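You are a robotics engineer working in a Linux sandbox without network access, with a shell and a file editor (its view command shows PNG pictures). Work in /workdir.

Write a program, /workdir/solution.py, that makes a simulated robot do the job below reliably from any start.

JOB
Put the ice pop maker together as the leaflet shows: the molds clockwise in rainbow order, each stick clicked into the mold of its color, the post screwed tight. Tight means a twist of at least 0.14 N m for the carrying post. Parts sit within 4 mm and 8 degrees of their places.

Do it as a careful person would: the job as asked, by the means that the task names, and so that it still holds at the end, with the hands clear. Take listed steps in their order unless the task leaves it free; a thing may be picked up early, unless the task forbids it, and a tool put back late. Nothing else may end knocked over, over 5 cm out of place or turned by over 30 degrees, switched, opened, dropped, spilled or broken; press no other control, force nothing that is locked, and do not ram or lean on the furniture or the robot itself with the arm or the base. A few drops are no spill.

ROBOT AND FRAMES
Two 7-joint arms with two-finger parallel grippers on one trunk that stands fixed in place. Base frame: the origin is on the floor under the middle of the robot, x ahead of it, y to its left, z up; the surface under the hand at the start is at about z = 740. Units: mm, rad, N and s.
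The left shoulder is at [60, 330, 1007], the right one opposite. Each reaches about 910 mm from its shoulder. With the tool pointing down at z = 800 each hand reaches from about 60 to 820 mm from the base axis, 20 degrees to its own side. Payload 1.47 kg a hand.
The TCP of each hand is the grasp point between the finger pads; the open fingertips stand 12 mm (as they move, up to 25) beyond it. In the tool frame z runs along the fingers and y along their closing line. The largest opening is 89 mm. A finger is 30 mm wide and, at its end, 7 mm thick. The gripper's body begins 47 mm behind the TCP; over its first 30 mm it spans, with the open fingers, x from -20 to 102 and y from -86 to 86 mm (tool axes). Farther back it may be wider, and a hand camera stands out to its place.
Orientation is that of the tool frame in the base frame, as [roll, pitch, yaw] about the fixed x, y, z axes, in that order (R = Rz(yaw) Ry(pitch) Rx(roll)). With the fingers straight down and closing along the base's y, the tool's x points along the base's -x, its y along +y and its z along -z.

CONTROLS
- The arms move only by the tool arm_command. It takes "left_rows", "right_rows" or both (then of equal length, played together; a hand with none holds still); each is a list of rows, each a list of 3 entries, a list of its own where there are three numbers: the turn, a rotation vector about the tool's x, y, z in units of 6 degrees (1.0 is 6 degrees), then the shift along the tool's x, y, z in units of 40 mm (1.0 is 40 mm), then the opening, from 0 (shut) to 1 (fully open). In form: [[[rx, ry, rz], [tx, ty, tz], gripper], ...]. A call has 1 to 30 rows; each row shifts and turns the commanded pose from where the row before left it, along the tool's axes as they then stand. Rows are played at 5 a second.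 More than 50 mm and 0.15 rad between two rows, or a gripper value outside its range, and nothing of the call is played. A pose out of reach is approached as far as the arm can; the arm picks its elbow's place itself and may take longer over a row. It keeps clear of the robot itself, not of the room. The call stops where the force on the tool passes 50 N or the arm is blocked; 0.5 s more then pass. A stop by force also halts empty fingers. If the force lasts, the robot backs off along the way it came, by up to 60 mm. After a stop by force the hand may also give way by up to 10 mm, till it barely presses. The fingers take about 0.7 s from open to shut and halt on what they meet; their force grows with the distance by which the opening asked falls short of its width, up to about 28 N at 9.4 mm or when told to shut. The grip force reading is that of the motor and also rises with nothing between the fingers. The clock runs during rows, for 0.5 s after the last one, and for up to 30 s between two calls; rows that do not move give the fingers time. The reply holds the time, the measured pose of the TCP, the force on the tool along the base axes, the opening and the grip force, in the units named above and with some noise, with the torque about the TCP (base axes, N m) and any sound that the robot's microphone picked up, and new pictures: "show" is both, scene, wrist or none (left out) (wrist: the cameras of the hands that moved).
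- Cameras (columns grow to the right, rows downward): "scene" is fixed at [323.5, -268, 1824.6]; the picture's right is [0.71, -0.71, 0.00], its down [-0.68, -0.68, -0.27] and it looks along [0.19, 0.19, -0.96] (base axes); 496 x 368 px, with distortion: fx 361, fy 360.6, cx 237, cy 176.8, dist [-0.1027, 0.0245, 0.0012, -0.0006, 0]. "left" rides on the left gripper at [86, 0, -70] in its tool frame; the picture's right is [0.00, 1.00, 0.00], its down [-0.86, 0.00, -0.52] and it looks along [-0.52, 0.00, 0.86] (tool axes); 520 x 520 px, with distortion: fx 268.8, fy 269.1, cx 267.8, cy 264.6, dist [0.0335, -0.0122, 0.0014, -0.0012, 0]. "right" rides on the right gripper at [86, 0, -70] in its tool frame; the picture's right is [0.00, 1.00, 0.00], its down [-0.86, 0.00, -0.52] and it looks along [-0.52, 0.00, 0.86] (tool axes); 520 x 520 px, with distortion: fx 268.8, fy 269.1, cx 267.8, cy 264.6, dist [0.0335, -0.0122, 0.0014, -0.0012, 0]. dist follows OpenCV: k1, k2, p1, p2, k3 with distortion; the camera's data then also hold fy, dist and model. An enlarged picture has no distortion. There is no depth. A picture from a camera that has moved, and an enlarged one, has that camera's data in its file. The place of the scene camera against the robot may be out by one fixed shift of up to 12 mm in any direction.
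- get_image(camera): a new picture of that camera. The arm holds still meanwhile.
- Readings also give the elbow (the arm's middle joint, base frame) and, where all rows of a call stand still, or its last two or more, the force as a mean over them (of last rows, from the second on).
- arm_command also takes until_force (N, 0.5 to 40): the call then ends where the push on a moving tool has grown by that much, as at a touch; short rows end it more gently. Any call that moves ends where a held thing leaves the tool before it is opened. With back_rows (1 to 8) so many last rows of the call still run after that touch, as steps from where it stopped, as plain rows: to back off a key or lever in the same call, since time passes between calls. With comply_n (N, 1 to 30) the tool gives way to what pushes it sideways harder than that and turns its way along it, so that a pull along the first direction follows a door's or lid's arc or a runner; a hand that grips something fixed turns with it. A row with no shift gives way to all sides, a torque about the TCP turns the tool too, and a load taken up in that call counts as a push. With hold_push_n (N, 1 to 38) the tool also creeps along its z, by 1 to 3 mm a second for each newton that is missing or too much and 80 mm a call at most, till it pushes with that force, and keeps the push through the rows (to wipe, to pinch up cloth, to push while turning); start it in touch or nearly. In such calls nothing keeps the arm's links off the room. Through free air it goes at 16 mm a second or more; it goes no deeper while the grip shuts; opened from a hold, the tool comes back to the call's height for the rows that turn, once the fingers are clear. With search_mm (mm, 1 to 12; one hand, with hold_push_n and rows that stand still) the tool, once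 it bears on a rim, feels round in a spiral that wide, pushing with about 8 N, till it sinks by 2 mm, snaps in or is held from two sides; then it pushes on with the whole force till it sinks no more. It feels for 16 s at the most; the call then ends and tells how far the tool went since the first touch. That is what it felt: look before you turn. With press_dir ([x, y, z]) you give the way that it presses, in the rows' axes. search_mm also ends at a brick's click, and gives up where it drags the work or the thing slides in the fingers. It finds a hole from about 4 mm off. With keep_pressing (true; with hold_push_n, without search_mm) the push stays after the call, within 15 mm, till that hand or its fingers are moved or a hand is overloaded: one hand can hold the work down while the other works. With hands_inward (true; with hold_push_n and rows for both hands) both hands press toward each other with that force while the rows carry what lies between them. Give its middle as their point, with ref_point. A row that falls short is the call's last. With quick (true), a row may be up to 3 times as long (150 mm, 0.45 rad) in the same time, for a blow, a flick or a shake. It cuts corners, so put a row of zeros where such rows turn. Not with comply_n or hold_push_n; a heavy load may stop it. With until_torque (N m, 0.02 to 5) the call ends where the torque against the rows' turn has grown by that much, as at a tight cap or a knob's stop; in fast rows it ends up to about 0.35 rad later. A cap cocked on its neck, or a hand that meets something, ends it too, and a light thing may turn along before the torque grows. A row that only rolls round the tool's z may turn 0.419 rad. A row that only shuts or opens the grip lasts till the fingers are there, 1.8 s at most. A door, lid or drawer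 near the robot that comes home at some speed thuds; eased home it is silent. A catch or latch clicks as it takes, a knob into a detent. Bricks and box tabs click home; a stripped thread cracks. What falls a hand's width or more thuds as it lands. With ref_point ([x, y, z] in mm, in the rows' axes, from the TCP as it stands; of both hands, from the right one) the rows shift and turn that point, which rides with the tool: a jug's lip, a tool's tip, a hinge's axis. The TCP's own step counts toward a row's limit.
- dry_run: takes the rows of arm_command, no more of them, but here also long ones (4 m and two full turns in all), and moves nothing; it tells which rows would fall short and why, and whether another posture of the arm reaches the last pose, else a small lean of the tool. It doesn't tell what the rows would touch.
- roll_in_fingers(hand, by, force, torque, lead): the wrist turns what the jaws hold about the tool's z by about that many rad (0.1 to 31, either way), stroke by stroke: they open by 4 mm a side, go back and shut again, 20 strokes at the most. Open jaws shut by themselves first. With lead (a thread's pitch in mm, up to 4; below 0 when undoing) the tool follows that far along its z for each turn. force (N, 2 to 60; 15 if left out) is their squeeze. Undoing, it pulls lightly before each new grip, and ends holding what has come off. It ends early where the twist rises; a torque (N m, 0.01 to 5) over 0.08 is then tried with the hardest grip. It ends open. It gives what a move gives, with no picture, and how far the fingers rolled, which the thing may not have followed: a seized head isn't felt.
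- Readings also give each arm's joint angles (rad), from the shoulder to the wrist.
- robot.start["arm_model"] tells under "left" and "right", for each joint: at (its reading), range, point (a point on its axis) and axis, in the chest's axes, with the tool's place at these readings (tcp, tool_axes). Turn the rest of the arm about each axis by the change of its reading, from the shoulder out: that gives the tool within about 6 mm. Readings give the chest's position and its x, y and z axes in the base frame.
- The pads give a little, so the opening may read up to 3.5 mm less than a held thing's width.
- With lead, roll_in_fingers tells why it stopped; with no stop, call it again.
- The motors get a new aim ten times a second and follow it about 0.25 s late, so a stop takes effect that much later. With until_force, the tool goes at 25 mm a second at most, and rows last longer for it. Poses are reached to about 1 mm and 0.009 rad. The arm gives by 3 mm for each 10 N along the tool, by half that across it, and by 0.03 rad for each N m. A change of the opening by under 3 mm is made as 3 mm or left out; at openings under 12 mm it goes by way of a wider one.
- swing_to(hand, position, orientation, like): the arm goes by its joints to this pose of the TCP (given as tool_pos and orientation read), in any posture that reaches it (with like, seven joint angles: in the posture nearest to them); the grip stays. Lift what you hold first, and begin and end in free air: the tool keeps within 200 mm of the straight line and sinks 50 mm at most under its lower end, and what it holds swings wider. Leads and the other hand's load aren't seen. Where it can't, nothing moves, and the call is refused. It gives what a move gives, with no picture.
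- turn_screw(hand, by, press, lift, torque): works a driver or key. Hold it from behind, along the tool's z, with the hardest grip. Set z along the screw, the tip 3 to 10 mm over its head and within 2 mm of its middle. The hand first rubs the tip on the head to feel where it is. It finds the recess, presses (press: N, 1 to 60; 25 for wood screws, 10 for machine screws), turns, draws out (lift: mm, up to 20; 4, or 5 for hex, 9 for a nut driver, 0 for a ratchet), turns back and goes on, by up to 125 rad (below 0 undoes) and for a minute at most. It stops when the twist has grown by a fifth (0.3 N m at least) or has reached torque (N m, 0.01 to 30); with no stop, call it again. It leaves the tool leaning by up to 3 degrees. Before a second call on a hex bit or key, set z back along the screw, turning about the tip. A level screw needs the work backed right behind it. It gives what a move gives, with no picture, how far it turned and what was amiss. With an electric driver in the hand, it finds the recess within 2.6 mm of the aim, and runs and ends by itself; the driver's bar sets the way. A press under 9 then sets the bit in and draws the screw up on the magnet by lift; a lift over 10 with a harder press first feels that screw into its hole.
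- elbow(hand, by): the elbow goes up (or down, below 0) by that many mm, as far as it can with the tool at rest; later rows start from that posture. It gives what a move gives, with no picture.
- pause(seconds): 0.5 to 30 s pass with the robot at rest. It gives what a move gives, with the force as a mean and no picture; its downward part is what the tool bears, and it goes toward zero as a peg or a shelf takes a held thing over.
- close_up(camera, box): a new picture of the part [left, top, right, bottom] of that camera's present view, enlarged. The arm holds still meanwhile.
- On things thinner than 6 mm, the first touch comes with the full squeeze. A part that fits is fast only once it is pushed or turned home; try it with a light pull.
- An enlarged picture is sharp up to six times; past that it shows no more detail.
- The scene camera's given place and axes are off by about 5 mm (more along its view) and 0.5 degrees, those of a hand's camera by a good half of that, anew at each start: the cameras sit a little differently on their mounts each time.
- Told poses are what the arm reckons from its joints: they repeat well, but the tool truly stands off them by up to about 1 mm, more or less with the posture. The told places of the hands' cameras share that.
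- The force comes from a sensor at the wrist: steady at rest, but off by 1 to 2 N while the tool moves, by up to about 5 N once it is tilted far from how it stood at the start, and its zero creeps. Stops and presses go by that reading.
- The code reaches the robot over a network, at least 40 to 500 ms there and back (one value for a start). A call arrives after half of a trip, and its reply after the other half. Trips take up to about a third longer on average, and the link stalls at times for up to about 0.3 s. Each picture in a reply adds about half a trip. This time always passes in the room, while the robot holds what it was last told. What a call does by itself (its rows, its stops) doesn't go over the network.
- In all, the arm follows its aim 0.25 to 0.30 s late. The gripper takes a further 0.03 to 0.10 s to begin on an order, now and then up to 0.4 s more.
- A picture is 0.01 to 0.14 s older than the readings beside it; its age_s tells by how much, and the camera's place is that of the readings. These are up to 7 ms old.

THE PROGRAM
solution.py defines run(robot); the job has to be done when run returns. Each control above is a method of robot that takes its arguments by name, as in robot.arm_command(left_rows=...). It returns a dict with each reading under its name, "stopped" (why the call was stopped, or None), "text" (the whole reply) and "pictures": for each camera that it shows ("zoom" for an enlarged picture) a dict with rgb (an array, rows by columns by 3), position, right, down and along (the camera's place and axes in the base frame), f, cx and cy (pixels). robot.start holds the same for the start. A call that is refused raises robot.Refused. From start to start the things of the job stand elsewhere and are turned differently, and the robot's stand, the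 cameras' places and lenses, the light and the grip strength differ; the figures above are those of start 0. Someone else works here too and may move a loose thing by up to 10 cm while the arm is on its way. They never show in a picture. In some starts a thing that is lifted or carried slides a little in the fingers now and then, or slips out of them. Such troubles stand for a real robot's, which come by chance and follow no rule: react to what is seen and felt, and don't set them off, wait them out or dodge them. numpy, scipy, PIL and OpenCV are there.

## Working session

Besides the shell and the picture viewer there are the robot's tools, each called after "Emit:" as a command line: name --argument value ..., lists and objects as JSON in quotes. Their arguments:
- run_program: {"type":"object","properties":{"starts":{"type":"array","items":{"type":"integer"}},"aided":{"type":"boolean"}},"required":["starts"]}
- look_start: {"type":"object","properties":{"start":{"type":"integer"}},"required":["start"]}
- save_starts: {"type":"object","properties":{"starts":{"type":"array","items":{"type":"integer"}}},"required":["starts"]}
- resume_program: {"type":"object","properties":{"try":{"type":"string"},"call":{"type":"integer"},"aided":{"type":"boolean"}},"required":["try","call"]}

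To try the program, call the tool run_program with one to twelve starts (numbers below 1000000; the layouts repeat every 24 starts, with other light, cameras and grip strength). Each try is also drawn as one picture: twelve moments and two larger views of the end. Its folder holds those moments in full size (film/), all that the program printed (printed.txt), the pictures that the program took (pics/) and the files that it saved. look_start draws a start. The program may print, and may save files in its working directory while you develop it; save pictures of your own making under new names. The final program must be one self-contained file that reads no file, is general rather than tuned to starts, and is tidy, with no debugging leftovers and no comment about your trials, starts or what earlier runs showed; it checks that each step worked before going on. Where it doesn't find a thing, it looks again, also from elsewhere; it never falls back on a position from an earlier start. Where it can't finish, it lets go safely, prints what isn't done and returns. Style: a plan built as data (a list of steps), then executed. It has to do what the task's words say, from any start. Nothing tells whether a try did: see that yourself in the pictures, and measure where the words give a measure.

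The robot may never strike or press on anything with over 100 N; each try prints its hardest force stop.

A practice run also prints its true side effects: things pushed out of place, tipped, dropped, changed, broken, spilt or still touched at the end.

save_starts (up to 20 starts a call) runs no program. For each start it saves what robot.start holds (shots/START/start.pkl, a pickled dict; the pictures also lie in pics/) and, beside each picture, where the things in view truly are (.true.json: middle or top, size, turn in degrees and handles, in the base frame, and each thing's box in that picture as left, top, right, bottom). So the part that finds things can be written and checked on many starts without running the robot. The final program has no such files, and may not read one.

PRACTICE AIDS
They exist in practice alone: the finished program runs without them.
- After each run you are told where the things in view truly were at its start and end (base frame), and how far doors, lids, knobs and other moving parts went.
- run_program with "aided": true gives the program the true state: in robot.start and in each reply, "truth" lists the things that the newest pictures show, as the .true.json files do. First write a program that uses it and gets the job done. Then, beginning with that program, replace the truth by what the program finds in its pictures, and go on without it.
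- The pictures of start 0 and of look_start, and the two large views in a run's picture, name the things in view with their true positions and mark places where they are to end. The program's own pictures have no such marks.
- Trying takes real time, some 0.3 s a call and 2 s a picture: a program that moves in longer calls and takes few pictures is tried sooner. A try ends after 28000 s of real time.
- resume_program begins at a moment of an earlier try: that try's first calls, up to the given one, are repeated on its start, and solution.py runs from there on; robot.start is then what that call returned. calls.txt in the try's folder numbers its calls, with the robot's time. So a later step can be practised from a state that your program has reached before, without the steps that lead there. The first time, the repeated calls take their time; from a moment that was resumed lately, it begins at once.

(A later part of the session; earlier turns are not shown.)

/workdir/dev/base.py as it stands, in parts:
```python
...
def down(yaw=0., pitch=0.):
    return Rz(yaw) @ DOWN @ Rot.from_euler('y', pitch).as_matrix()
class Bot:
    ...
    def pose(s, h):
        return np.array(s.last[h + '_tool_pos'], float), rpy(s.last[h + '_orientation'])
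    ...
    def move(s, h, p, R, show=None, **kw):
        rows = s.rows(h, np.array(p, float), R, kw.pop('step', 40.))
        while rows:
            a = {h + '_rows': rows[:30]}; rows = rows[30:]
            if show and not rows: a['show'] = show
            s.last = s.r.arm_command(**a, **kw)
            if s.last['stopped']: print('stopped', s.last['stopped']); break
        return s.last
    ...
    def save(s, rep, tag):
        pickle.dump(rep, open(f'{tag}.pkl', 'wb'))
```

```bash
cd /workdir; cat > dev/sheet.py <<'EOF'
import sys
from PIL import Image, ImageDraw
def sheet(files, out, cols=4, size=520, rot=0):
    rows=(len(files)+cols-1)//cols
    W=Image.new('RGB',(size*cols,size*rows))
    for i,f in enumerate(files):
        im=Image.open(f).convert('RGB')
        if rot: im=im.rotate(rot)
        k=size/max(im.size); im=im.resize((int(im.width*k),int(im.height*k)),Image.LANCZOS)
        ImageDraw.Draw(im).text((3,3),f.split('/')[-1],fill=(255,255,0))
        W.paste(im,((i%cols)*size,(i//cols)*size))
    W.save(out)
if __name__=='__main__':
    sheet(sys.argv[5:],sys.argv[1],int(sys.argv[2]),int(sys.argv[3]),int(sys.argv[4]))
EOF
ls runs/004_start0/pics/*zoom.png; Z=(runs/004_start0/pics/*zoom.png); python3 dev/sheet.py v/a.png 2 700 180 ${Z[@]:0:2};  python3 dev/sheet.py v/b.png 4 480 0 ${Z[@]:2:8}; python3 dev/sheet.py v/c.png 3 520 0 ${Z[@]:10:6}
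```

```text
runs/004_start0/pics/003_zoom.png
runs/004_start0/pics/005_zoom.png
runs/004_start0/pics/007_zoom.png
runs/004_start0/pics/008_zoom.png
runs/004_start0/pics/011_zoom.png
runs/004_start0/pics/012_zoom.png
runs/004_start0/pics/014_zoom.png
runs/004_start0/pics/017_zoom.png
runs/004_start0/pics/020_zoom.png
runs/004_start0/pics/022_zoom.png
runs/004_start0/pics/026_zoom.png
runs/004_start0/pics/029_zoom.png
runs/004_start0/pics/031_zoom.png
runs/004_start0/pics/034_zoom.png
runs/004_start0/pics/036_zoom.png
runs/004_start0/pics/039_zoom.png
```

View /workdir/v/a.png

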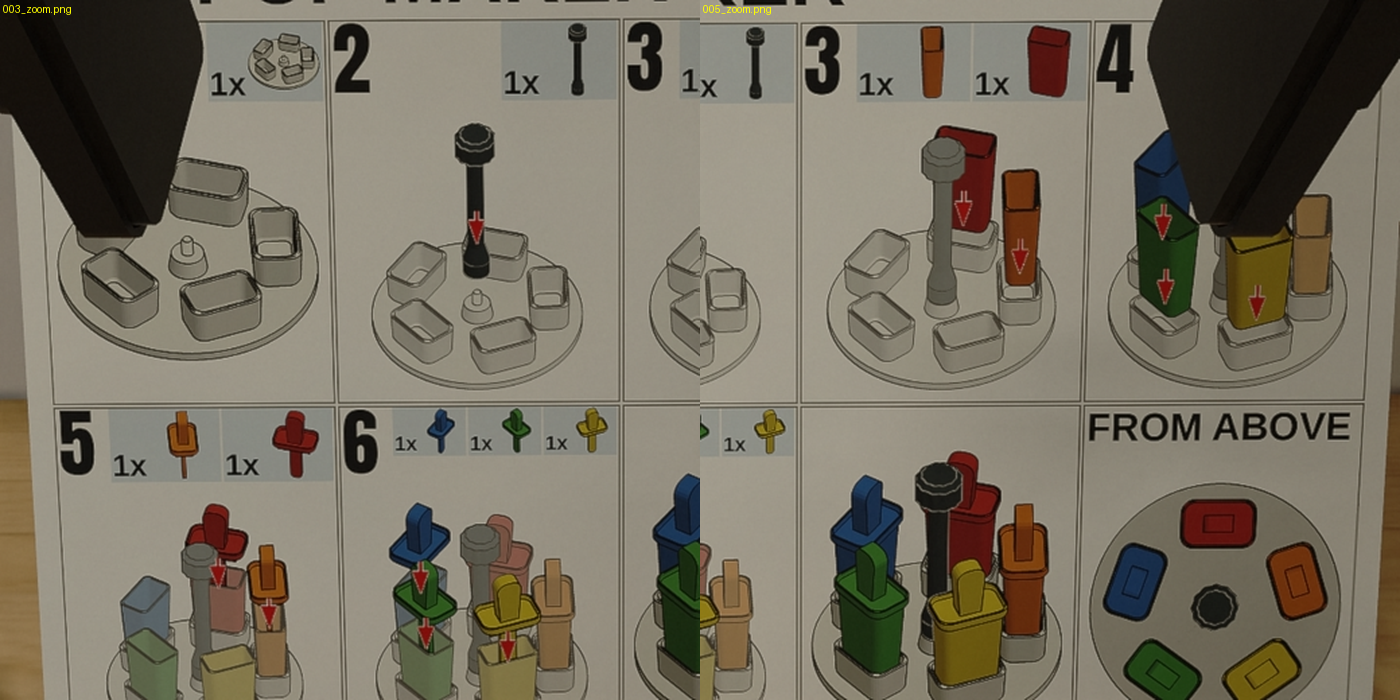

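View /workdir/v/b.png

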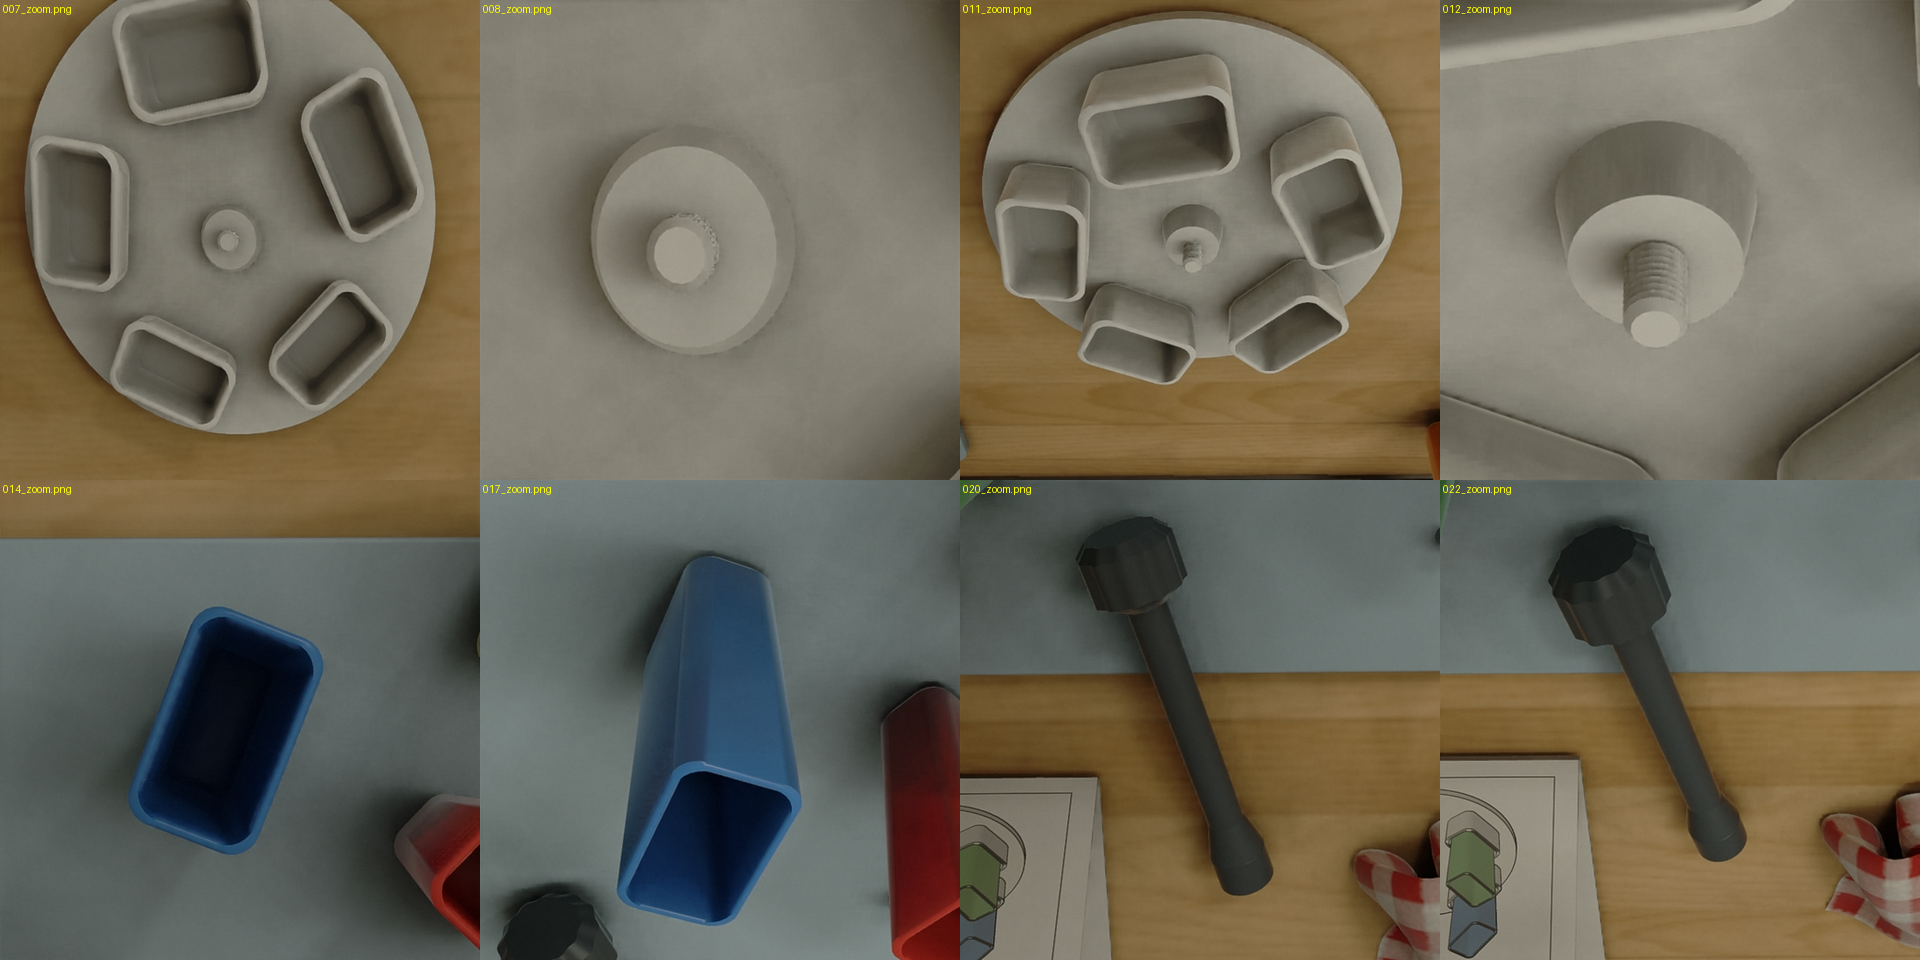

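View /workdir/v/c.png

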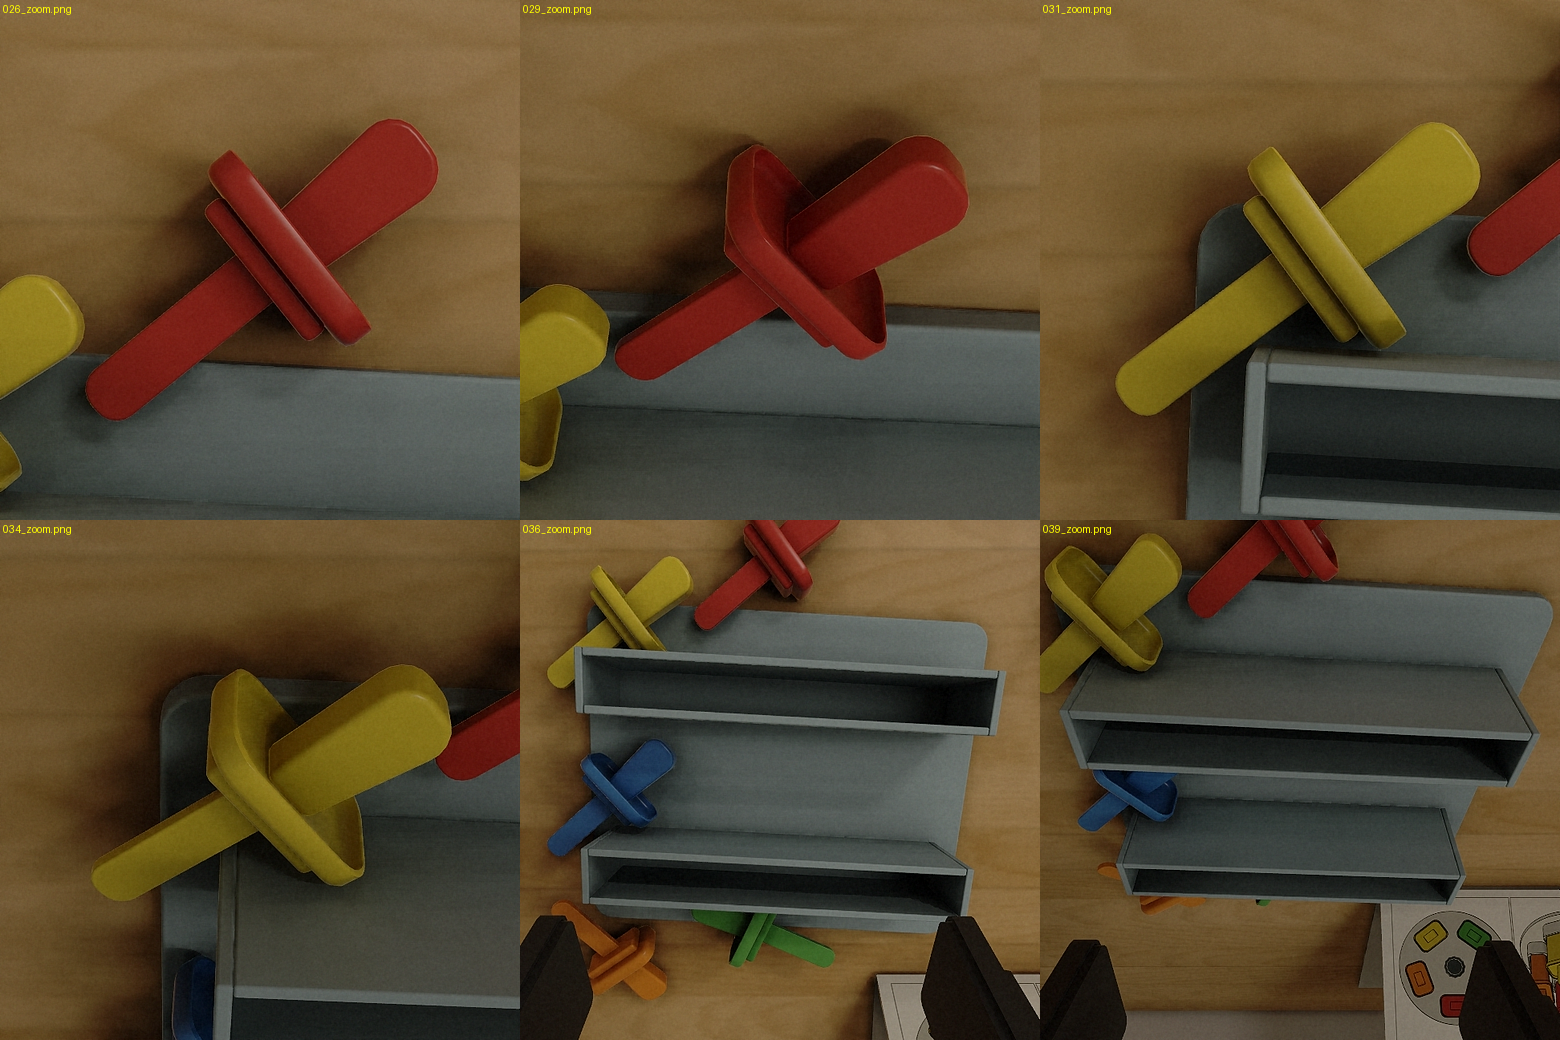

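```bash
cd /workdir; cat >> dev/base.py <<'EOF'
def project(pic, P):
    d = np.asarray(P, float) - pic['position']
    x, y, z = d @ pic['right'], d @ pic['down'], d @ pic['along']
    return np.array([pic['cx'] + pic['f'] * x / z, pic['cy'] + pic['f'] * y / z]), z
def zoom_at(b, h, pic, P, size, tag=None):
    (u, v), z = project(pic, P)
    w = size / 2 * pic['f'] / z
    u = np.clip(u, w, 520 - w); v = np.clip(v, w, 520 - w)
    box = [max(0,u - w), max(0,v - w), min(520,u + w), min(520,v + w)]
    r = b.r.close_up(camera=h, box=[int(x) for x in box])
    if tag:
        b.n += 1
        pickle.dump(dict(hand=h, zoom=r['pictures']['zoom'], full=pic, rep={k: v for k, v in b.last.items() if k != 'pictures'}, zrep={k: v for k, v in r.items() if k != 'pictures'}), open(f'{b.n:03d}_{tag}.pkl', 'wb'))
    return r
def look(b, h, P, dist, yaw, pitch, roll=0):
    R = down(yaw, pitch) @ Rot.from_euler('x', roll).as_matrix()
    cam = np.array([86, 0, -70.]); al = np.array([-0.52, 0, 0.855]); dn = np.array([-0.855, 0, -0.52])
    d = al - 0.2 * dn; d /= np.linalg.norm(d)
    p = np.array(P) - R @ (cam + d * dist)
    b.move(h, p, R)
    r = b.last = b.r.arm_command(**{h + '_rows': [[[0,0,0],[0,0,0],b.grip[h]]]}, show='wrist')
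    if h not in r['pictures']: r['pictures'] = b.r.get_image(camera=h)['pictures']
    print('look', h, np.round(P), r[h + '_tool_pos'], np.round(p - r[h + '_tool_pos'], 1), r[h + '_joint angles'], r[h + '_elbow'])
    return r['pictures'][h]
EOF
cat dev/base.py > solution.py; cat >> solution.py <<'EOF'
def run(robot):
    b = Bot(robot)
    T = {t['name']: t for t in robot.start['truth']}
    c = T['ice pop stand']['centre']
    b.move('right', [400, -380, 1050], down(0))
    for yaw, pitch, d in [(0,0.3,290),(0,-0.4,270),(-1.2,0,290),(-2.4,0,290),(-1.2,-0.4,270), (-0.3,0,380)]:
        pic = look(b, 'left', c, d, yaw, pitch)
        zoom_at(b, 'left', pic, c, 220, 'stand')
        if pitch<0: zoom_at(b, 'left', pic, c, 70, 'stud')
    for n in ['red mold', 'carrying post']:
        c = T[n]['centre']
        for yaw, pitch in ((0,0.3), (0,-0.3), (-1.5,-0.3), (-3,-0.1)):
            pic = look(b, 'left', c, 300, yaw, pitch)
            zoom_at(b, 'left', pic, c, 120 if 'mold' in n else 180, n.replace(' ', '_'))
        b.move('left', [450, 200, 1000], down(-1.5))
    b.move('left', [400, 380, 1050], down(0))
    c = T['ice pop stand']['centre']
    for yaw, pitch, d in [(0,0.3,290),(0,-0.4,270),(1.2,0,290),(2.4,0,290),(1.2,-0.4,270), (0.3,0,380)]:
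        pic = look(b, 'right', c, d, yaw, pitch)
        zoom_at(b, 'right', pic, c, 220, 'stand')
    for n in ['yellow stick', 'green stick', 'stick board']:
        c = T[n]['centre']
        for yaw, pitch in ((0,0.3), (0,-0.5), (0.6,-0.6), (1.5,-0.3)):
            pic = look(b, 'right', c, 300, yaw, pitch)
            zoom_at(b, 'right', pic, c, 130 if 'board' not in n else 330, n.replace(' ', '_'))
    b.move('right', [400, -380, 1050], down(0))
EOF
```

```text
(no output)
```

Emit:
run_program --starts '[3]' --aided true

```text
start 3: the program ran to its end; ended at 120 s after 103 calls; force stops 0; side effects: none; picture: runs/005_start3/film.png
truly, at the start (base frame, mm): ice pop stand middle [506.0, 5.0, 757.0], turned 87.0 degrees; red mold middle [442.0, 187.0, 752.0], turned -81.0 degrees; orange mold middle [676.0, 141.0, 789.0], turned 114.0 degrees; yellow mold middle [503.0, 333.0, 789.0], turned 168.0 degrees; green mold middle [622.0, 192.0, 789.0], turned -77.0 degrees; blue mold middle [674.0, 316.0, 789.0], turned 25.0 degrees; red stick middle [483.0, -332.0, 766.0], turned -152.0 degrees; orange stick middle [572.0, -343.0, 765.0], turned 174.0 degrees; yellow stick middle [479.0, -211.0, 757.0], turned -57.0 degrees; green stick middle [620.0, -204.0, 801.0], turned -99.0 degrees; blue stick middle [691.0, -313.0, 763.0], turned 159.0 degrees; carrying post middle [549.0, 175.0, 760.0], turned 178.0 degrees; stick board middle [587.0, -260.0, 774.0], turned -99.0 degrees; mold board middle [588.0, 257.0, 750.0], turned -90.0 degrees
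truly, at the end (base frame, mm): ice pop stand middle [506.0, 5.0, 757.0], turned 87.0 degrees; red mold middle [442.0, 187.0, 752.0], turned -81.0 degrees; orange mold middle [676.0, 141.0, 789.0], turned 114.0 degrees; yellow mold middle [503.0, 333.0, 789.0], turned 168.0 degrees; green mold middle [622.0, 192.0, 789.0], turned -77.0 degrees; blue mold middle [674.0, 316.0, 789.0], turned 25.0 degrees; red stick middle [483.0, -332.0, 766.0], turned -152.0 degrees; orange stick middle [572.0, -343.0, 765.0], turned 174.0 degrees; yellow stick middle [479.0, -211.0, 757.0], turned -57.0 degrees; green stick middle [620.0, -204.0, 801.0], turned -99.0 degrees; blue stick middle [691.0, -313.0, 763.0], turned 159.0 degrees; carrying post middle [549.0, 175.0, 760.0], turned 178.0 degrees; stick board middle [587.0, -260.0, 774.0], turned -99.0 degrees; mold board middle [588.0, 257.0, 750.0], turned -90.0 degrees; ice pop leaflet middle [847.0, 0.0, 873.0], turned -94.0 degrees
, -1.19, 1.929, -1.979] [280.1, -520.1, 1072.0]
stopped stopped in row 3 (right hand): the arm was blocked (upper arm on something outside); the commanded pose is now the measured one
look right [ 479. -211.  757.] [479.5, -192.2, 955.3] [ -6.1 -97.1  -0.8] [2.239, -1.442, -1.131, 1.998, -1.206, 1.925, -2.086] [274.8, -526.1, 1066.9]
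look right [ 620. -204.  801.] [648.3, -204.0, 1002.7] [18.5  0.   5.7] [3.06, -1.182, -1.485, 0.473, -1.323, 2.201, -2.658] [333.1, -299.9, 1122.2]
stopped stopped in row 6 (right hand): the arm was blocked (upper arm on something outside); the commanded pose is now the measured one
look right [ 620. -204.  801.] [551.2, -188.4, 986.9] [-47.4 -15.6  -7.9] [2.196, -1.281, -1.175, 1.986, -1.363, 1.693, -2.04] [259.9, -524.9, 1109.9]
stopped stopped in row 2 (right hand): the arm was blocked (upper arm on something outside); the commanded pose is now the measured one
look right [ 620. -204.  801.] [549.7, -180.9, 984.9] [-39.8 -98.4 -18.4] [2.196, -1.283, -1.178, 2.007, -1.377, 1.669, -2.053] [259.9, -524.9, 1109.9]
stopped stopped in row 4 (right hand): the arm was blocked (upper arm on something outside); the commanded pose is now the measured one
look right [ 620. -204.  801.] [554.2, -172.3, 986.9] [  60.2 -110.    11.6] [2.203, -1.299, -1.18, 1.998, -1.377, 1.637, -2.267] [263.0, -525.0, 1105.1]
look right [ 587. -260.  774.] [633.6, -259.9, 981.2] [ 0.2 -0.1  0.2] [2.705, -1.187, -1.504, 0.902, -1.133, 2.107, -2.555] [327.2, -397.1, 1120.0]
stopped stopped in row 5 (right hand): the arm was blocked (upper arm on something outside); the commanded pose is now the measured one
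look right [ 587. -260.  774.] [562.4, -243.4, 968.2] [-91.6 -16.6 -16.2] [2.161, -1.246, -1.26, 1.836, -1.22, 1.742, -2.21] [252.9, -529.1, 1116.0]
stopped stopped in row 2 (right hand): the arm was blocked (upper arm on something outside); the commanded pose is now the measured one
look right [ 587. -260.  774.] [557.8, -232.5, 965.9] [ -80.9 -102.8  -26.4] [2.159, -1.246, -1.257, 1.873, -1.229, 1.719, -2.21] [252.9, -529.1, 1116.0]
stopped stopped in row 3 (right hand): the arm was blocked (upper arm on something outside); the commanded pose is now the measured one
look right [ 587. -260.  774.] [558.0, -223.2, 966.8] [  23.4 -115.1    4.7] [2.164, -1.257, -1.25, 1.887, -1.239, 1.698, -2.344] [254.0, -529.2, 1113.0]
stopped stopped in row 2 (right hand): the arm was blocked (upper arm on something outside); the commanded pose is now the measured one
```

```bash
cd /workdir; ls runs/005_start3 | tr '\n' ' '; tail -3 runs/005_start3/calls.txt
```

```text
001_stand.pkl 002_stand.pkl 003_stud.pkl 004_stand.pkl 005_stand.pkl 006_stand.pkl 007_stud.pkl 008_stand.pkl 009_red_mold.pkl 010_red_mold.pkl 011_red_mold.pkl 012_red_mold.pkl 013_carrying_post.pkl 014_carrying_post.pkl 015_carrying_post.pkl 016_carrying_post.pkl 017_stand.pkl 018_stand.pkl 019_stand.pkl 020_stand.pkl 021_stand.pkl 022_stand.pkl 023_yellow_stick.pkl 024_yellow_stick.pkl 025_yellow_stick.pkl 026_yellow_stick.pkl 027_green_stick.pkl 028_green_stick.pkl 029_green_stick.pkl 030_green_stick.pkl 031_stick_board.pkl 032_stick_board.pkl 033_stick_board.pkl 034_stick_board.pkl calls.txt film film.png pics printed.txt solution.py 101 119.0 s arm_command
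102 119.2 s close_up
103 120.3 s arm_command
```

```bash
cd /workdir; cut -c1-190 runs/005_start3/printed.txt | head -24
```

```text
stopped stopped in row 5 (right hand): the arm was blocked; the commanded pose is now the measured one
look left [506.   5. 757.] [553.3, 4.3, 954.5] [-0.   0.7 -0.1] [0.614, 0.707, -0.166, 1.054, 0.244, 1.658, -2.683] [251.8, 205.0, 1196.1]
look left [506.   5. 757.] [428.7, 5.1, 923.8] [-0.1 -0.1 -0. ] [0.967, -0.033, -0.159, 2.306, -0.499, 0.649, -1.962] [91.0, 299.9, 1302.2]
look left [506.   5. 757.] [501.2, 17.0, 959.3] [0.  0.3 0.2] [-0.442, 1.127, 1.723, 1.672, -1.112, 1.663, -3.061] [318.0, 394.9, 1140.1]
look left [506.   5. 757.] [502.7, 17.1, 959.1] [13.  -3.2  0.4] [-0.283, 1.564, 2.084, 1.644, -1.524, 2.082, -3.063] [354.0, 367.9, 1035.1]
look left [506.   5. 757.] [477.4, 76.8, 924.4] [ 0.6  0.3 -0.6] [-0.824, 1.829, 2.011, 2.229, -1.574, 1.682, -2.997] [290.9, 509.9, 954.1]
look left [506.   5. 757.] [463.8, 18.2, 1044.5] [ 0.2 -0.2 -0.4] [-0.361, 1.21, 2.005, 1.593, -1.171, 1.967, -2.047] [325.9, 380.1, 1131.0]
look left [442. 187. 752.] [488.1, 186.5, 958.2] [0.7 0.5 1.2] [-0.74, 1.442, 1.967, 1.71, -1.08, 2.072, -1.981] [304.9, 488.0, 1065.0]
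look left [442. 187. 752.] [364.2, 188.0, 949.5] [-0.7 -1.   0. ] [-1.127, 1.573, 2.222, 2.615, -1.302, 1.873, -1.656] [222.9, 577.1, 1038.8]
look left [442. 187. 752.] [418.1, 244.5, 950.5] [18.3 20.8 -1. ] [-1.119, 2.054, 2.293, 2.44, -1.393, 2.096, -3.063] [216.0, 560.8, 901.9]
look left [442. 187. 752.] [417.7, 243.7, 950.3] [ 61.6 -51.4  10.9] [-1.114, 2.046, 2.292, 2.436, -1.388, 2.098, -3.056] [217.1, 561.0, 904.0]
look left [549. 175. 760.] [595.5, 175.3, 967.2] [ 0.3 -0.3  0.2] [-0.386, 1.41, 1.977, 1.117, -1.344, 2.208, -2.251] [342.9, 393.1, 1075.0]
look left [549. 175. 760.] [470.8, 174.8, 958.0] [-0.3  0.2 -0.5] [-0.915, 1.635, 2.129, 2.309, -1.541, 1.963, -1.819] [275.0, 536.0, 1016.0]
look left [549. 175. 760.] [518.6, 226.5, 958.2] [24.8 26.8 -0.7] [-1.018, 1.822, 2.168, 2.145, -1.492, 1.908, -3.06] [250.0, 555.0, 963.0]
look left [549. 175. 760.] [518.6, 226.6, 958.2] [ 67.7 -46.3  11. ] [-1.018, 1.822, 2.168, 2.145, -1.492, 1.908, -3.06] [250.0, 555.0, 963.0]
look right [506.   5. 757.] [553.8, 5.3, 954.1] [-0.5 -0.3  0.3] [0.88, 0.819, -0.677, 0.99, 0.576, 1.752, -2.81] [240.0, -165.1, 1177.1]
look right [506.   5. 757.] [428.4, 4.5, 923.8] [ 0.2  0.5 -0. ] [1.902, -0.03, -1.077, 2.281, -0.524, 0.66, -1.941] [97.9, -300.0, 1301.0]
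look right [506.   5. 757.] [501.2, -7.9, 959.9] [ 0.   0.6 -0.4] [2.726, -1.087, -1.456, 1.653, -1.084, 1.635, -3.06] [316.1, -385.9, 1149.1]
look right [506.   5. 757.] [502.7, -7.3, 959.6] [13.   3.4 -0.1] [2.88, -1.532, -1.084, 1.613, -1.504, 2.059, -3.063] [354.2, -360.9, 1043.1]
look right [506.   5. 757.] [477.5, -67.2, 924.5] [ 0.5  0.1 -0.7] [2.327, -1.789, -1.154, 2.222, -1.567, 1.639, -2.979] [294.1, -509.2, 963.9]
look right [506.   5. 757.] [464.0, -7.5, 1043.5] [ 0.  -0.5  0.6] [2.805, -1.196, -1.159, 1.571, -1.164, 1.95, -2.047] [325.7, -372.1, 1133.9]
look right [ 479. -211.  757.] [525.8, -211.3, 964.8] [-0.   0.3 -0.4] [2.426, -1.374, -1.222, 1.555, -1.096, 2.089, -2.121] [307.0, -479.1, 1082.0]
stopped stopped in row 4 (right hand): the arm was blocked (upper arm on something outside); the commanded pose is now the measured one
look right [ 479. -211.  757.] [484.4, -195.8, 956.7] [-121.6  -15.2  -21.7] [2.262, -1.424, -1.145, 1.937, -1.178, 1.951, -1.976] [280.1, -520.1, 1071.1]
```

View /workdir/runs/005_start3/film.png

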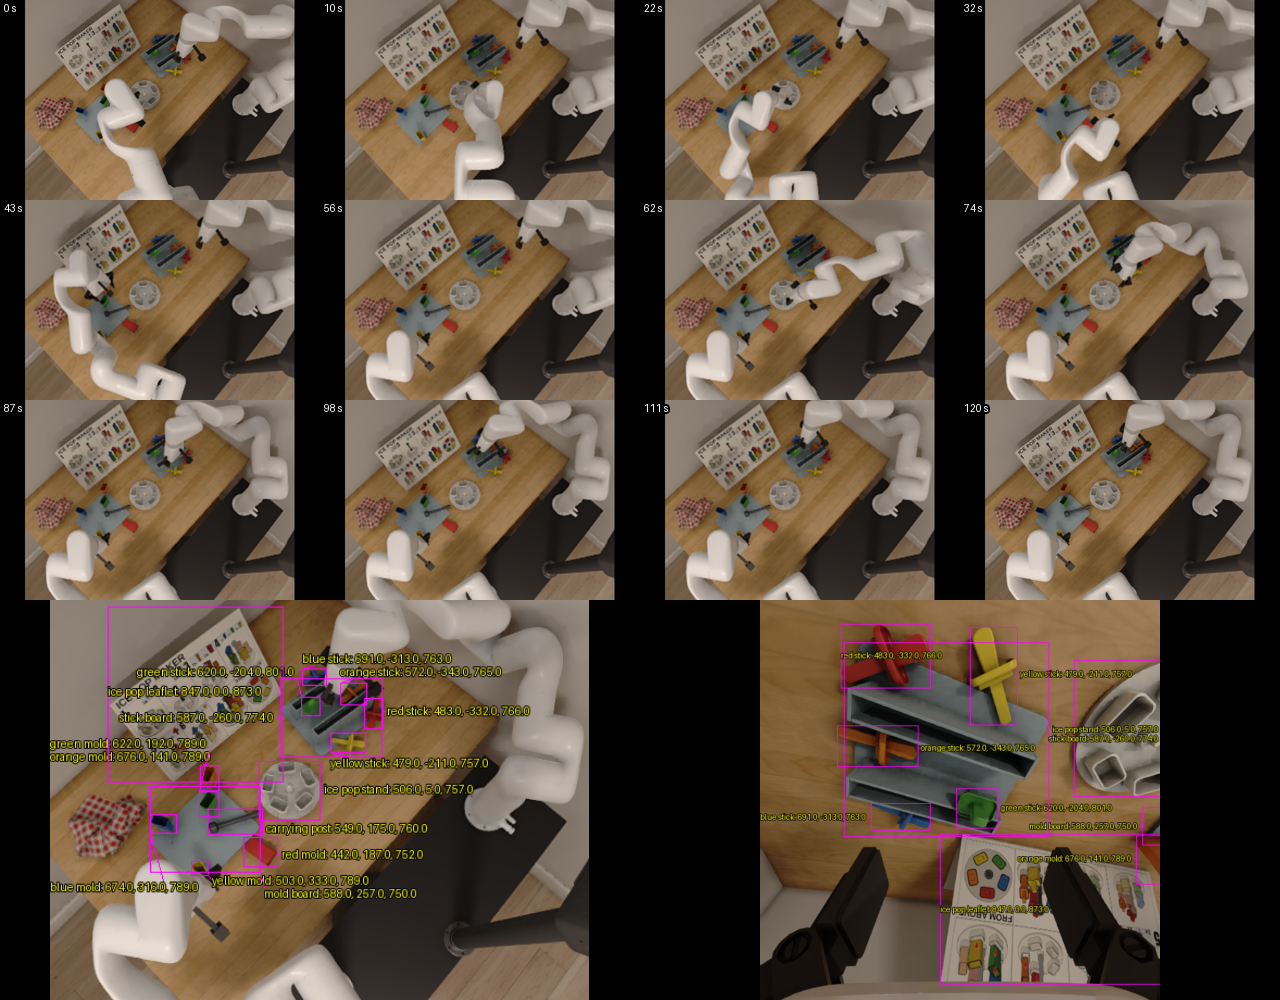

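```bash
cd /workdir
cat > dev/ba.py <<'EOF'
import sys, glob, pickle, numpy as np, cv2
from scipy.spatial.transform import Rotation as Rot
from scipy.optimize import least_squares
def load(run):
    out=[]
    for f in sorted(glob.glob(run+'/[0-9]*.pkl')):
        d=pickle.load(open(f,'rb')); d['tag']=f.split('/')[-1][:-4]; out.append(d)
    return out
def tool(d):
    h=d['hand']; return np.array(d['rep'][h+'_tool_pos']), Rot.from_euler('xyz',d['rep'][h+'_orientation']).as_matrix()
def camR(p):
    R=np.array([p['right'],p['down'],p['along']],float).T
    U,_,V=np.linalg.svd(R); return U@V
def rays(p,uv):
    K=np.array([[p['f'],0,p['cx']],[0,p.get('fy',p['f']),p['cy']],[0,0,1.]])
    return cv2.undistortPoints(uv.reshape(-1,1,2).astype(float),K,np.array(p.get('dist',np.zeros(5)),float)).reshape(-1,2)
def calib(D,h,verbose=True):
    D=[d for d in D if d['hand']==h]
    sift=cv2.SIFT_create(contrastThreshold=0.012)
    V=[]
    for d in D:
        for k in ('full','zoom'):
            p=d[k]; g=cv2.cvtColor(p['rgb'],cv2.COLOR_RGB2GRAY)
            m=np.ones_like(g)
            if k=='full': m[470:]=0; m[310:,:170]=0; m[310:,350:]=0
            kp,de=sift.detectAndCompute(g,m)
            if len(kp)<5: continue
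            V.append((np.array(p['position']),camR(p),rays(p,np.array([q.pt for q in kp])),de,p['f'],d['tag']))
    M=[]
    for i in range(len(V)):
        for j in range(i):
            if np.linalg.norm(V[i][0]-V[j][0])<30: continue
            ms=cv2.BFMatcher().knnMatch(V[i][3],V[j][3],k=2)
            for a,b in ms:
                if a.distance<0.7*b.distance: M.append((i,j,*V[i][2][a.queryIdx],*V[j][2][a.trainIdx]))
    M=np.array(M); I=M[:,0].astype(int); J=M[:,1].astype(int)
    P=np.array([v[0] for v in V]); R=np.array([v[1] for v in V]); F=np.array([v[4] for v in V])
    def res(x,sel=slice(None),full=False):
        dR=Rot.from_rotvec(x[3:6]/300).as_matrix()
        p=P+R@x[:3]; r=R@dR
        a=np.einsum('nij,nj->ni',r[I],np.c_[M[:,2:4],np.ones(len(M))]); b=np.einsum('nij,nj->ni',r[J],np.c_[M[:,4:6],np.ones(len(M))])
        n=np.cross(a,b); nn=np.linalg.norm(n,axis=1); t=p[J]-p[I]
        e=(t*n).sum(1)/nn
        if full:
            s=(np.cross(t,b)*n).sum(1)/nn**2; return e,p[I]+a*s[:,None],s
        return e[sel]
    e,X,s=res(np.zeros(6),full=True); sel=(abs(e)<8)&(s>150)&(s<600)&(X[:,2]>725)
    x=np.zeros(6)
    for fs in (1,0.4):
        o=least_squares(lambda x:res(x,sel),x,loss='cauchy',f_scale=fs); x=o.x
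    e,X,s=res(x,full=True); ok=sel&(abs(e)<0.7)
    if verbose: print(h,len(M),sel.sum(),ok.sum(),np.round(x,2),'med',np.median(abs(e[sel])), 'sd',np.round(np.sqrt(np.diag(np.linalg.inv(o.jac.T@o.jac)))*0.4,2))
    hz=np.histogram(X[ok,2],np.arange(730,780,1.))
    if verbose: print([(int(z),int(n)) for n,z in zip(*hz) if n>5])
    return x
if __name__=='__main__':
    D=load(sys.argv[1])
    d=D[0]; p,R=tool(d); print(R.T@(d['full']['position']-p), R.T@camR(d['full']))
    d=D[5]; p,R=tool(d); print(R.T@(d['full']['position']-p), R.T@camR(d['full']))
    d=D[20]; p,R=tool(d); print(R.T@(d['full']['position']-p), R.T@camR(d['full']))
    C={h:calib(D,h) for h in ('left','right')}
    pickle.dump(C,open(sys.argv[1]+'/calib.pk','wb'))
EOF
python3 dev/ba.py runs/005_start3; F=$(ls runs/005_start3/pics/*zoom.png); python3 dev/sheet.py v/a.png 9 220 0 $F
```

```text
[ 86.45408164  -0.53354944 -69.34765384] [[ 7.49141290e-04 -8.56541420e-01 -5.16077741e-01]
 [ 9.99999708e-01  7.18786968e-04  2.58624332e-04]
 [ 1.49427502e-04 -5.16077785e-01  8.56541708e-01]]
[ 86.62937262  -0.37299215 -69.27598917] [[ 2.22715236e-04 -8.56206892e-01 -5.16633049e-01]
 [ 9.99999813e-01 -1.03903571e-04  6.03287281e-04]
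 [-5.70218747e-04 -5.16633087e-01  8.56206709e-01]]
[ 8.52710479e+01  8.49764098e-02 -6.96005113e+01] [[-1.10028190e-03 -8.55817173e-01 -5.17277252e-01]
 [ 9.99999359e-01 -1.07975773e-03 -3.40641286e-04]
 [-2.67007450e-04 -5.17277295e-01  8.55817813e-01]]
left 6044 2616 1330 [-0.72 -1.52 -2.   -0.57  0.71 -0.47] med 0.6822148787973852 sd [0.1  0.16 0.18 0.11 0.08 0.06]
[(733, 9), (736, 13), (737, 20), (738, 44), (739, 54), (740, 36), (741, 21), (742, 26), (743, 22), (744, 21), (745, 19), (746, 19), (747, 23), (748, 9), (749, 25), (750, 26), (751, 9), (752, 23), (753, 23), (755, 9), (756, 13), (757, 21), (758, 8), (760, 14), (761, 14), (763, 10), (764, 11), (765, 11), (766, 7), (767, 9), (768, 8), (770, 11), (771, 14), (772, 18), (773, 12), (774, 9), (775, 10), (776, 13), (778, 15)]
right 18226 9162 4777 [-0.28 -5.12 -0.27 -1.26  0.14 -1.52] med 0.6581637279191999 sd [0.09 0.1  0.05 0.08 0.06 0.04]
[(730, 7), (731, 8), (732, 10), (733, 35), (734, 31), (735, 57), (736, 98), (737, 151), (738, 160), (739, 125), (740, 104), (741, 81), (742, 52), (743, 56), (744, 67), (745, 86), (746, 66), (747, 71), (748, 60), (749, 43), (750, 67), (751, 60), (752, 64), (753, 45), (754, 53), (755, 65), (756, 53), (757, 49), (758, 48), (759, 38), (760, 44), (761, 57), (762, 66), (763, 54), (764, 62), (765, 58), (766, 51), (767, 42), (768, 49), (769, 59), (770, 49), (771, 53), (772, 46), (773, 42), (774, 39), (775, 53), (776, 44), (777, 60), (778, 55)]
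```

View /workdir/v/a.png

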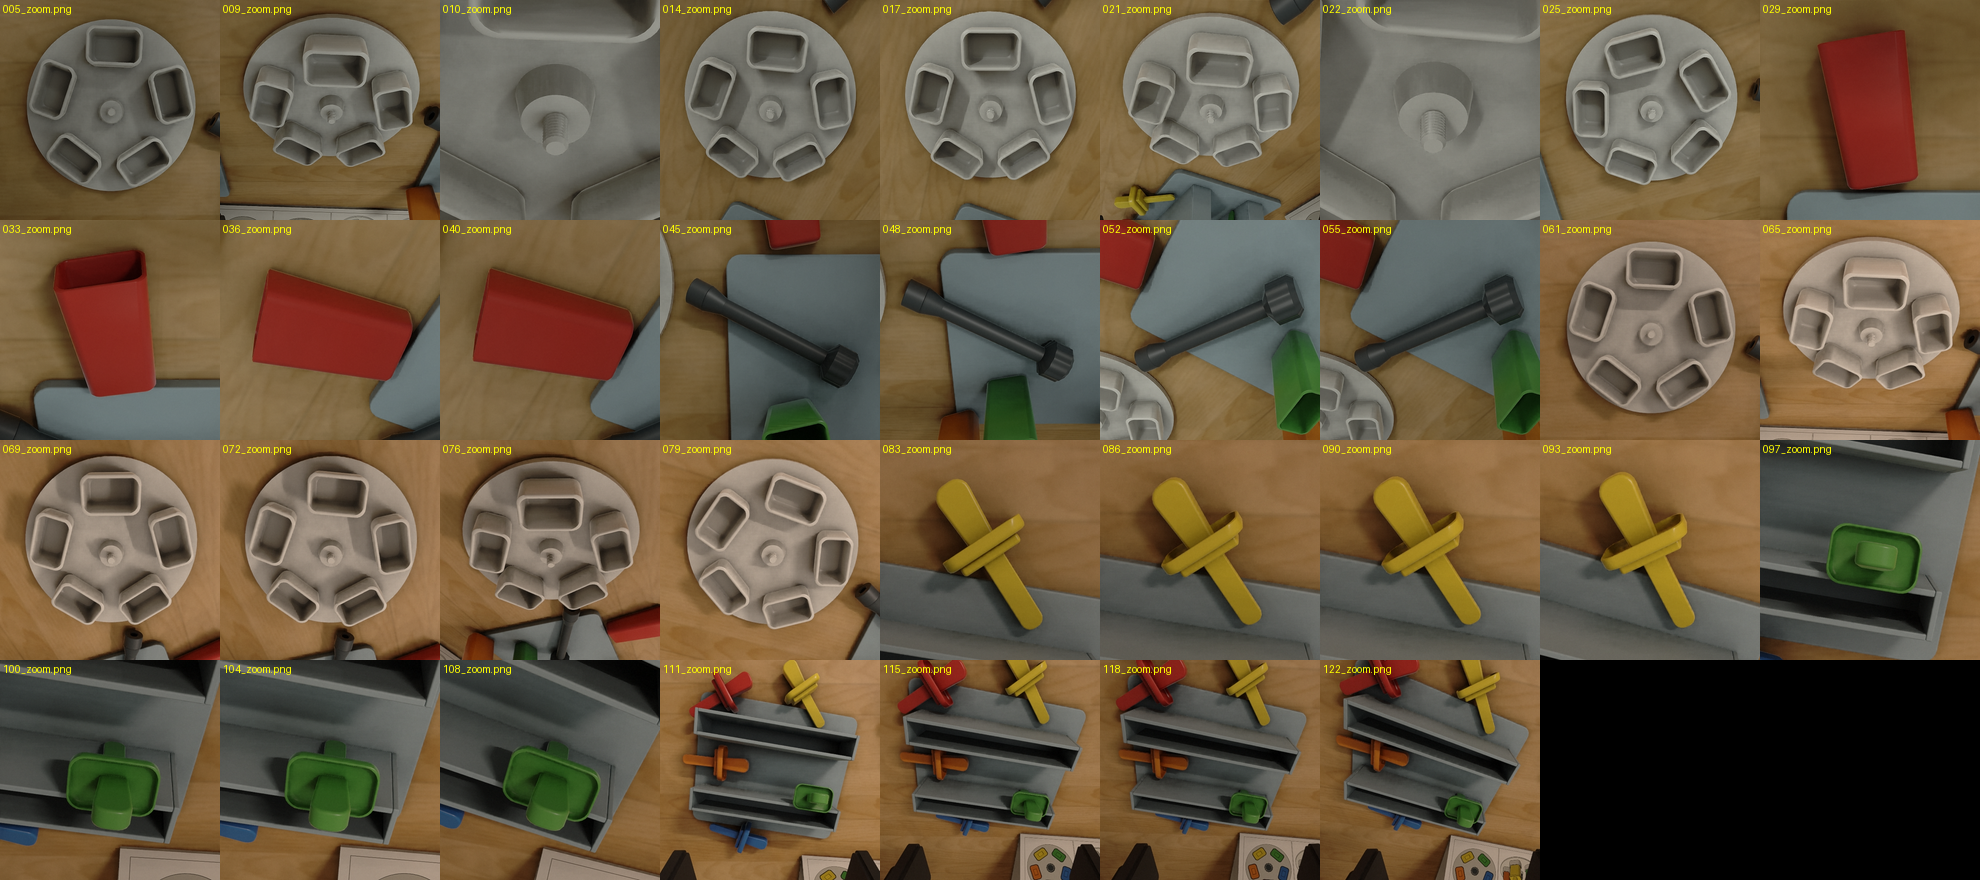

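```bash
cd /workdir; cat > dev/rect.py <<'EOF'
import numpy as np, cv2
from ba import *
def proj(p,X):
    c=(X-p['position'])@camR(p); x=c[...,0]/c[...,2]; y=c[...,1]/c[...,2]
    if 'dist' in p:
        k1,k2,p1,p2,k3=p['dist']; r2=x*x+y*y; s=1+k1*r2+k2*r2*r2
        x,y=x*s+2*p1*x*y+p2*(r2+2*x*x), y*s+p1*(r2+2*y*y)+2*p2*x*y
    return np.stack([p['cx']+p['f']*x,p['cy']+p.get('fy',p['f'])*y],-1)
def rect(p,o,ex,ey,w,h,k,grid=10,gain=1.5):
    u,v=np.meshgrid((np.arange(int(w*k))/k-w/2),(np.arange(int(h*k))/k-h/2))
    X=np.array(o,float)+u[...,None]*np.array(ex)+v[...,None]*np.array(ey)
    uv=proj(p,X).astype(np.float32)
    im=cv2.remap(p['rgb'],uv[...,0],uv[...,1],cv2.INTER_CUBIC)
    im=np.clip(im*gain,0,255).astype(np.uint8)[...,::-1].copy()
    if grid:
        for a in range(-int(w/2//grid)*grid,int(w/2)+1,grid):
            for b in range(-int(h/2//grid)*grid,int(h/2)+1,grid):
                cv2.drawMarker(im,(int((a+w/2)*k),int((b+h/2)*k)),(255,0,255) if a and b else (255,255,0),cv2.MARKER_CROSS,5,1)
    return im
def fixed(p,x):
    q=dict(p); R=camR(p); q['position']=p['position']+R@x[:3]; R=R@Rot.from_rotvec(x[3:6]/300).as_matrix()
    q['right'],q['down'],q['along']=R.T; return q
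EOF
cat > dev/t1.py <<'EOF'
from rect import *
D=load('runs/005_start3'); C=pickle.load(open('runs/005_start3/calib.pk','rb'))
Z=lambda i: fixed(D[i-1]['zoom'],C[D[i-1]['hand']])
a=np.radians(87); ex=[np.cos(a),np.sin(a),0]; ey=[np.sin(a),-np.cos(a),0]
A=rect(Z(1),[506,5,772],ex,ey,180,180,4)
B=rect(Z(3),[506,5,758],[0,1,0],[0,0,-1],45,45,16,5)
a=np.radians(-57); ex=[np.cos(a),np.sin(a),0]; ey=[np.sin(a),-np.cos(a),0]
E=rect(Z(23),[479,-211,759],ex,ey,70,120,6)
cv2.imwrite('v/a.png',np.hstack([A,B,E]))
EOF
PYTHONPATH=dev python3 dev/t1.py
```

```text
Traceback (most recent call last):
  File "/workdir/dev/t1.py", line 1, in <module>
    from rect import *
  File "/workdir/dev/rect.py", line 1, in <module>
    import numpy as np, cv2
ModuleNotFoundError: No module named 'cv2'
```

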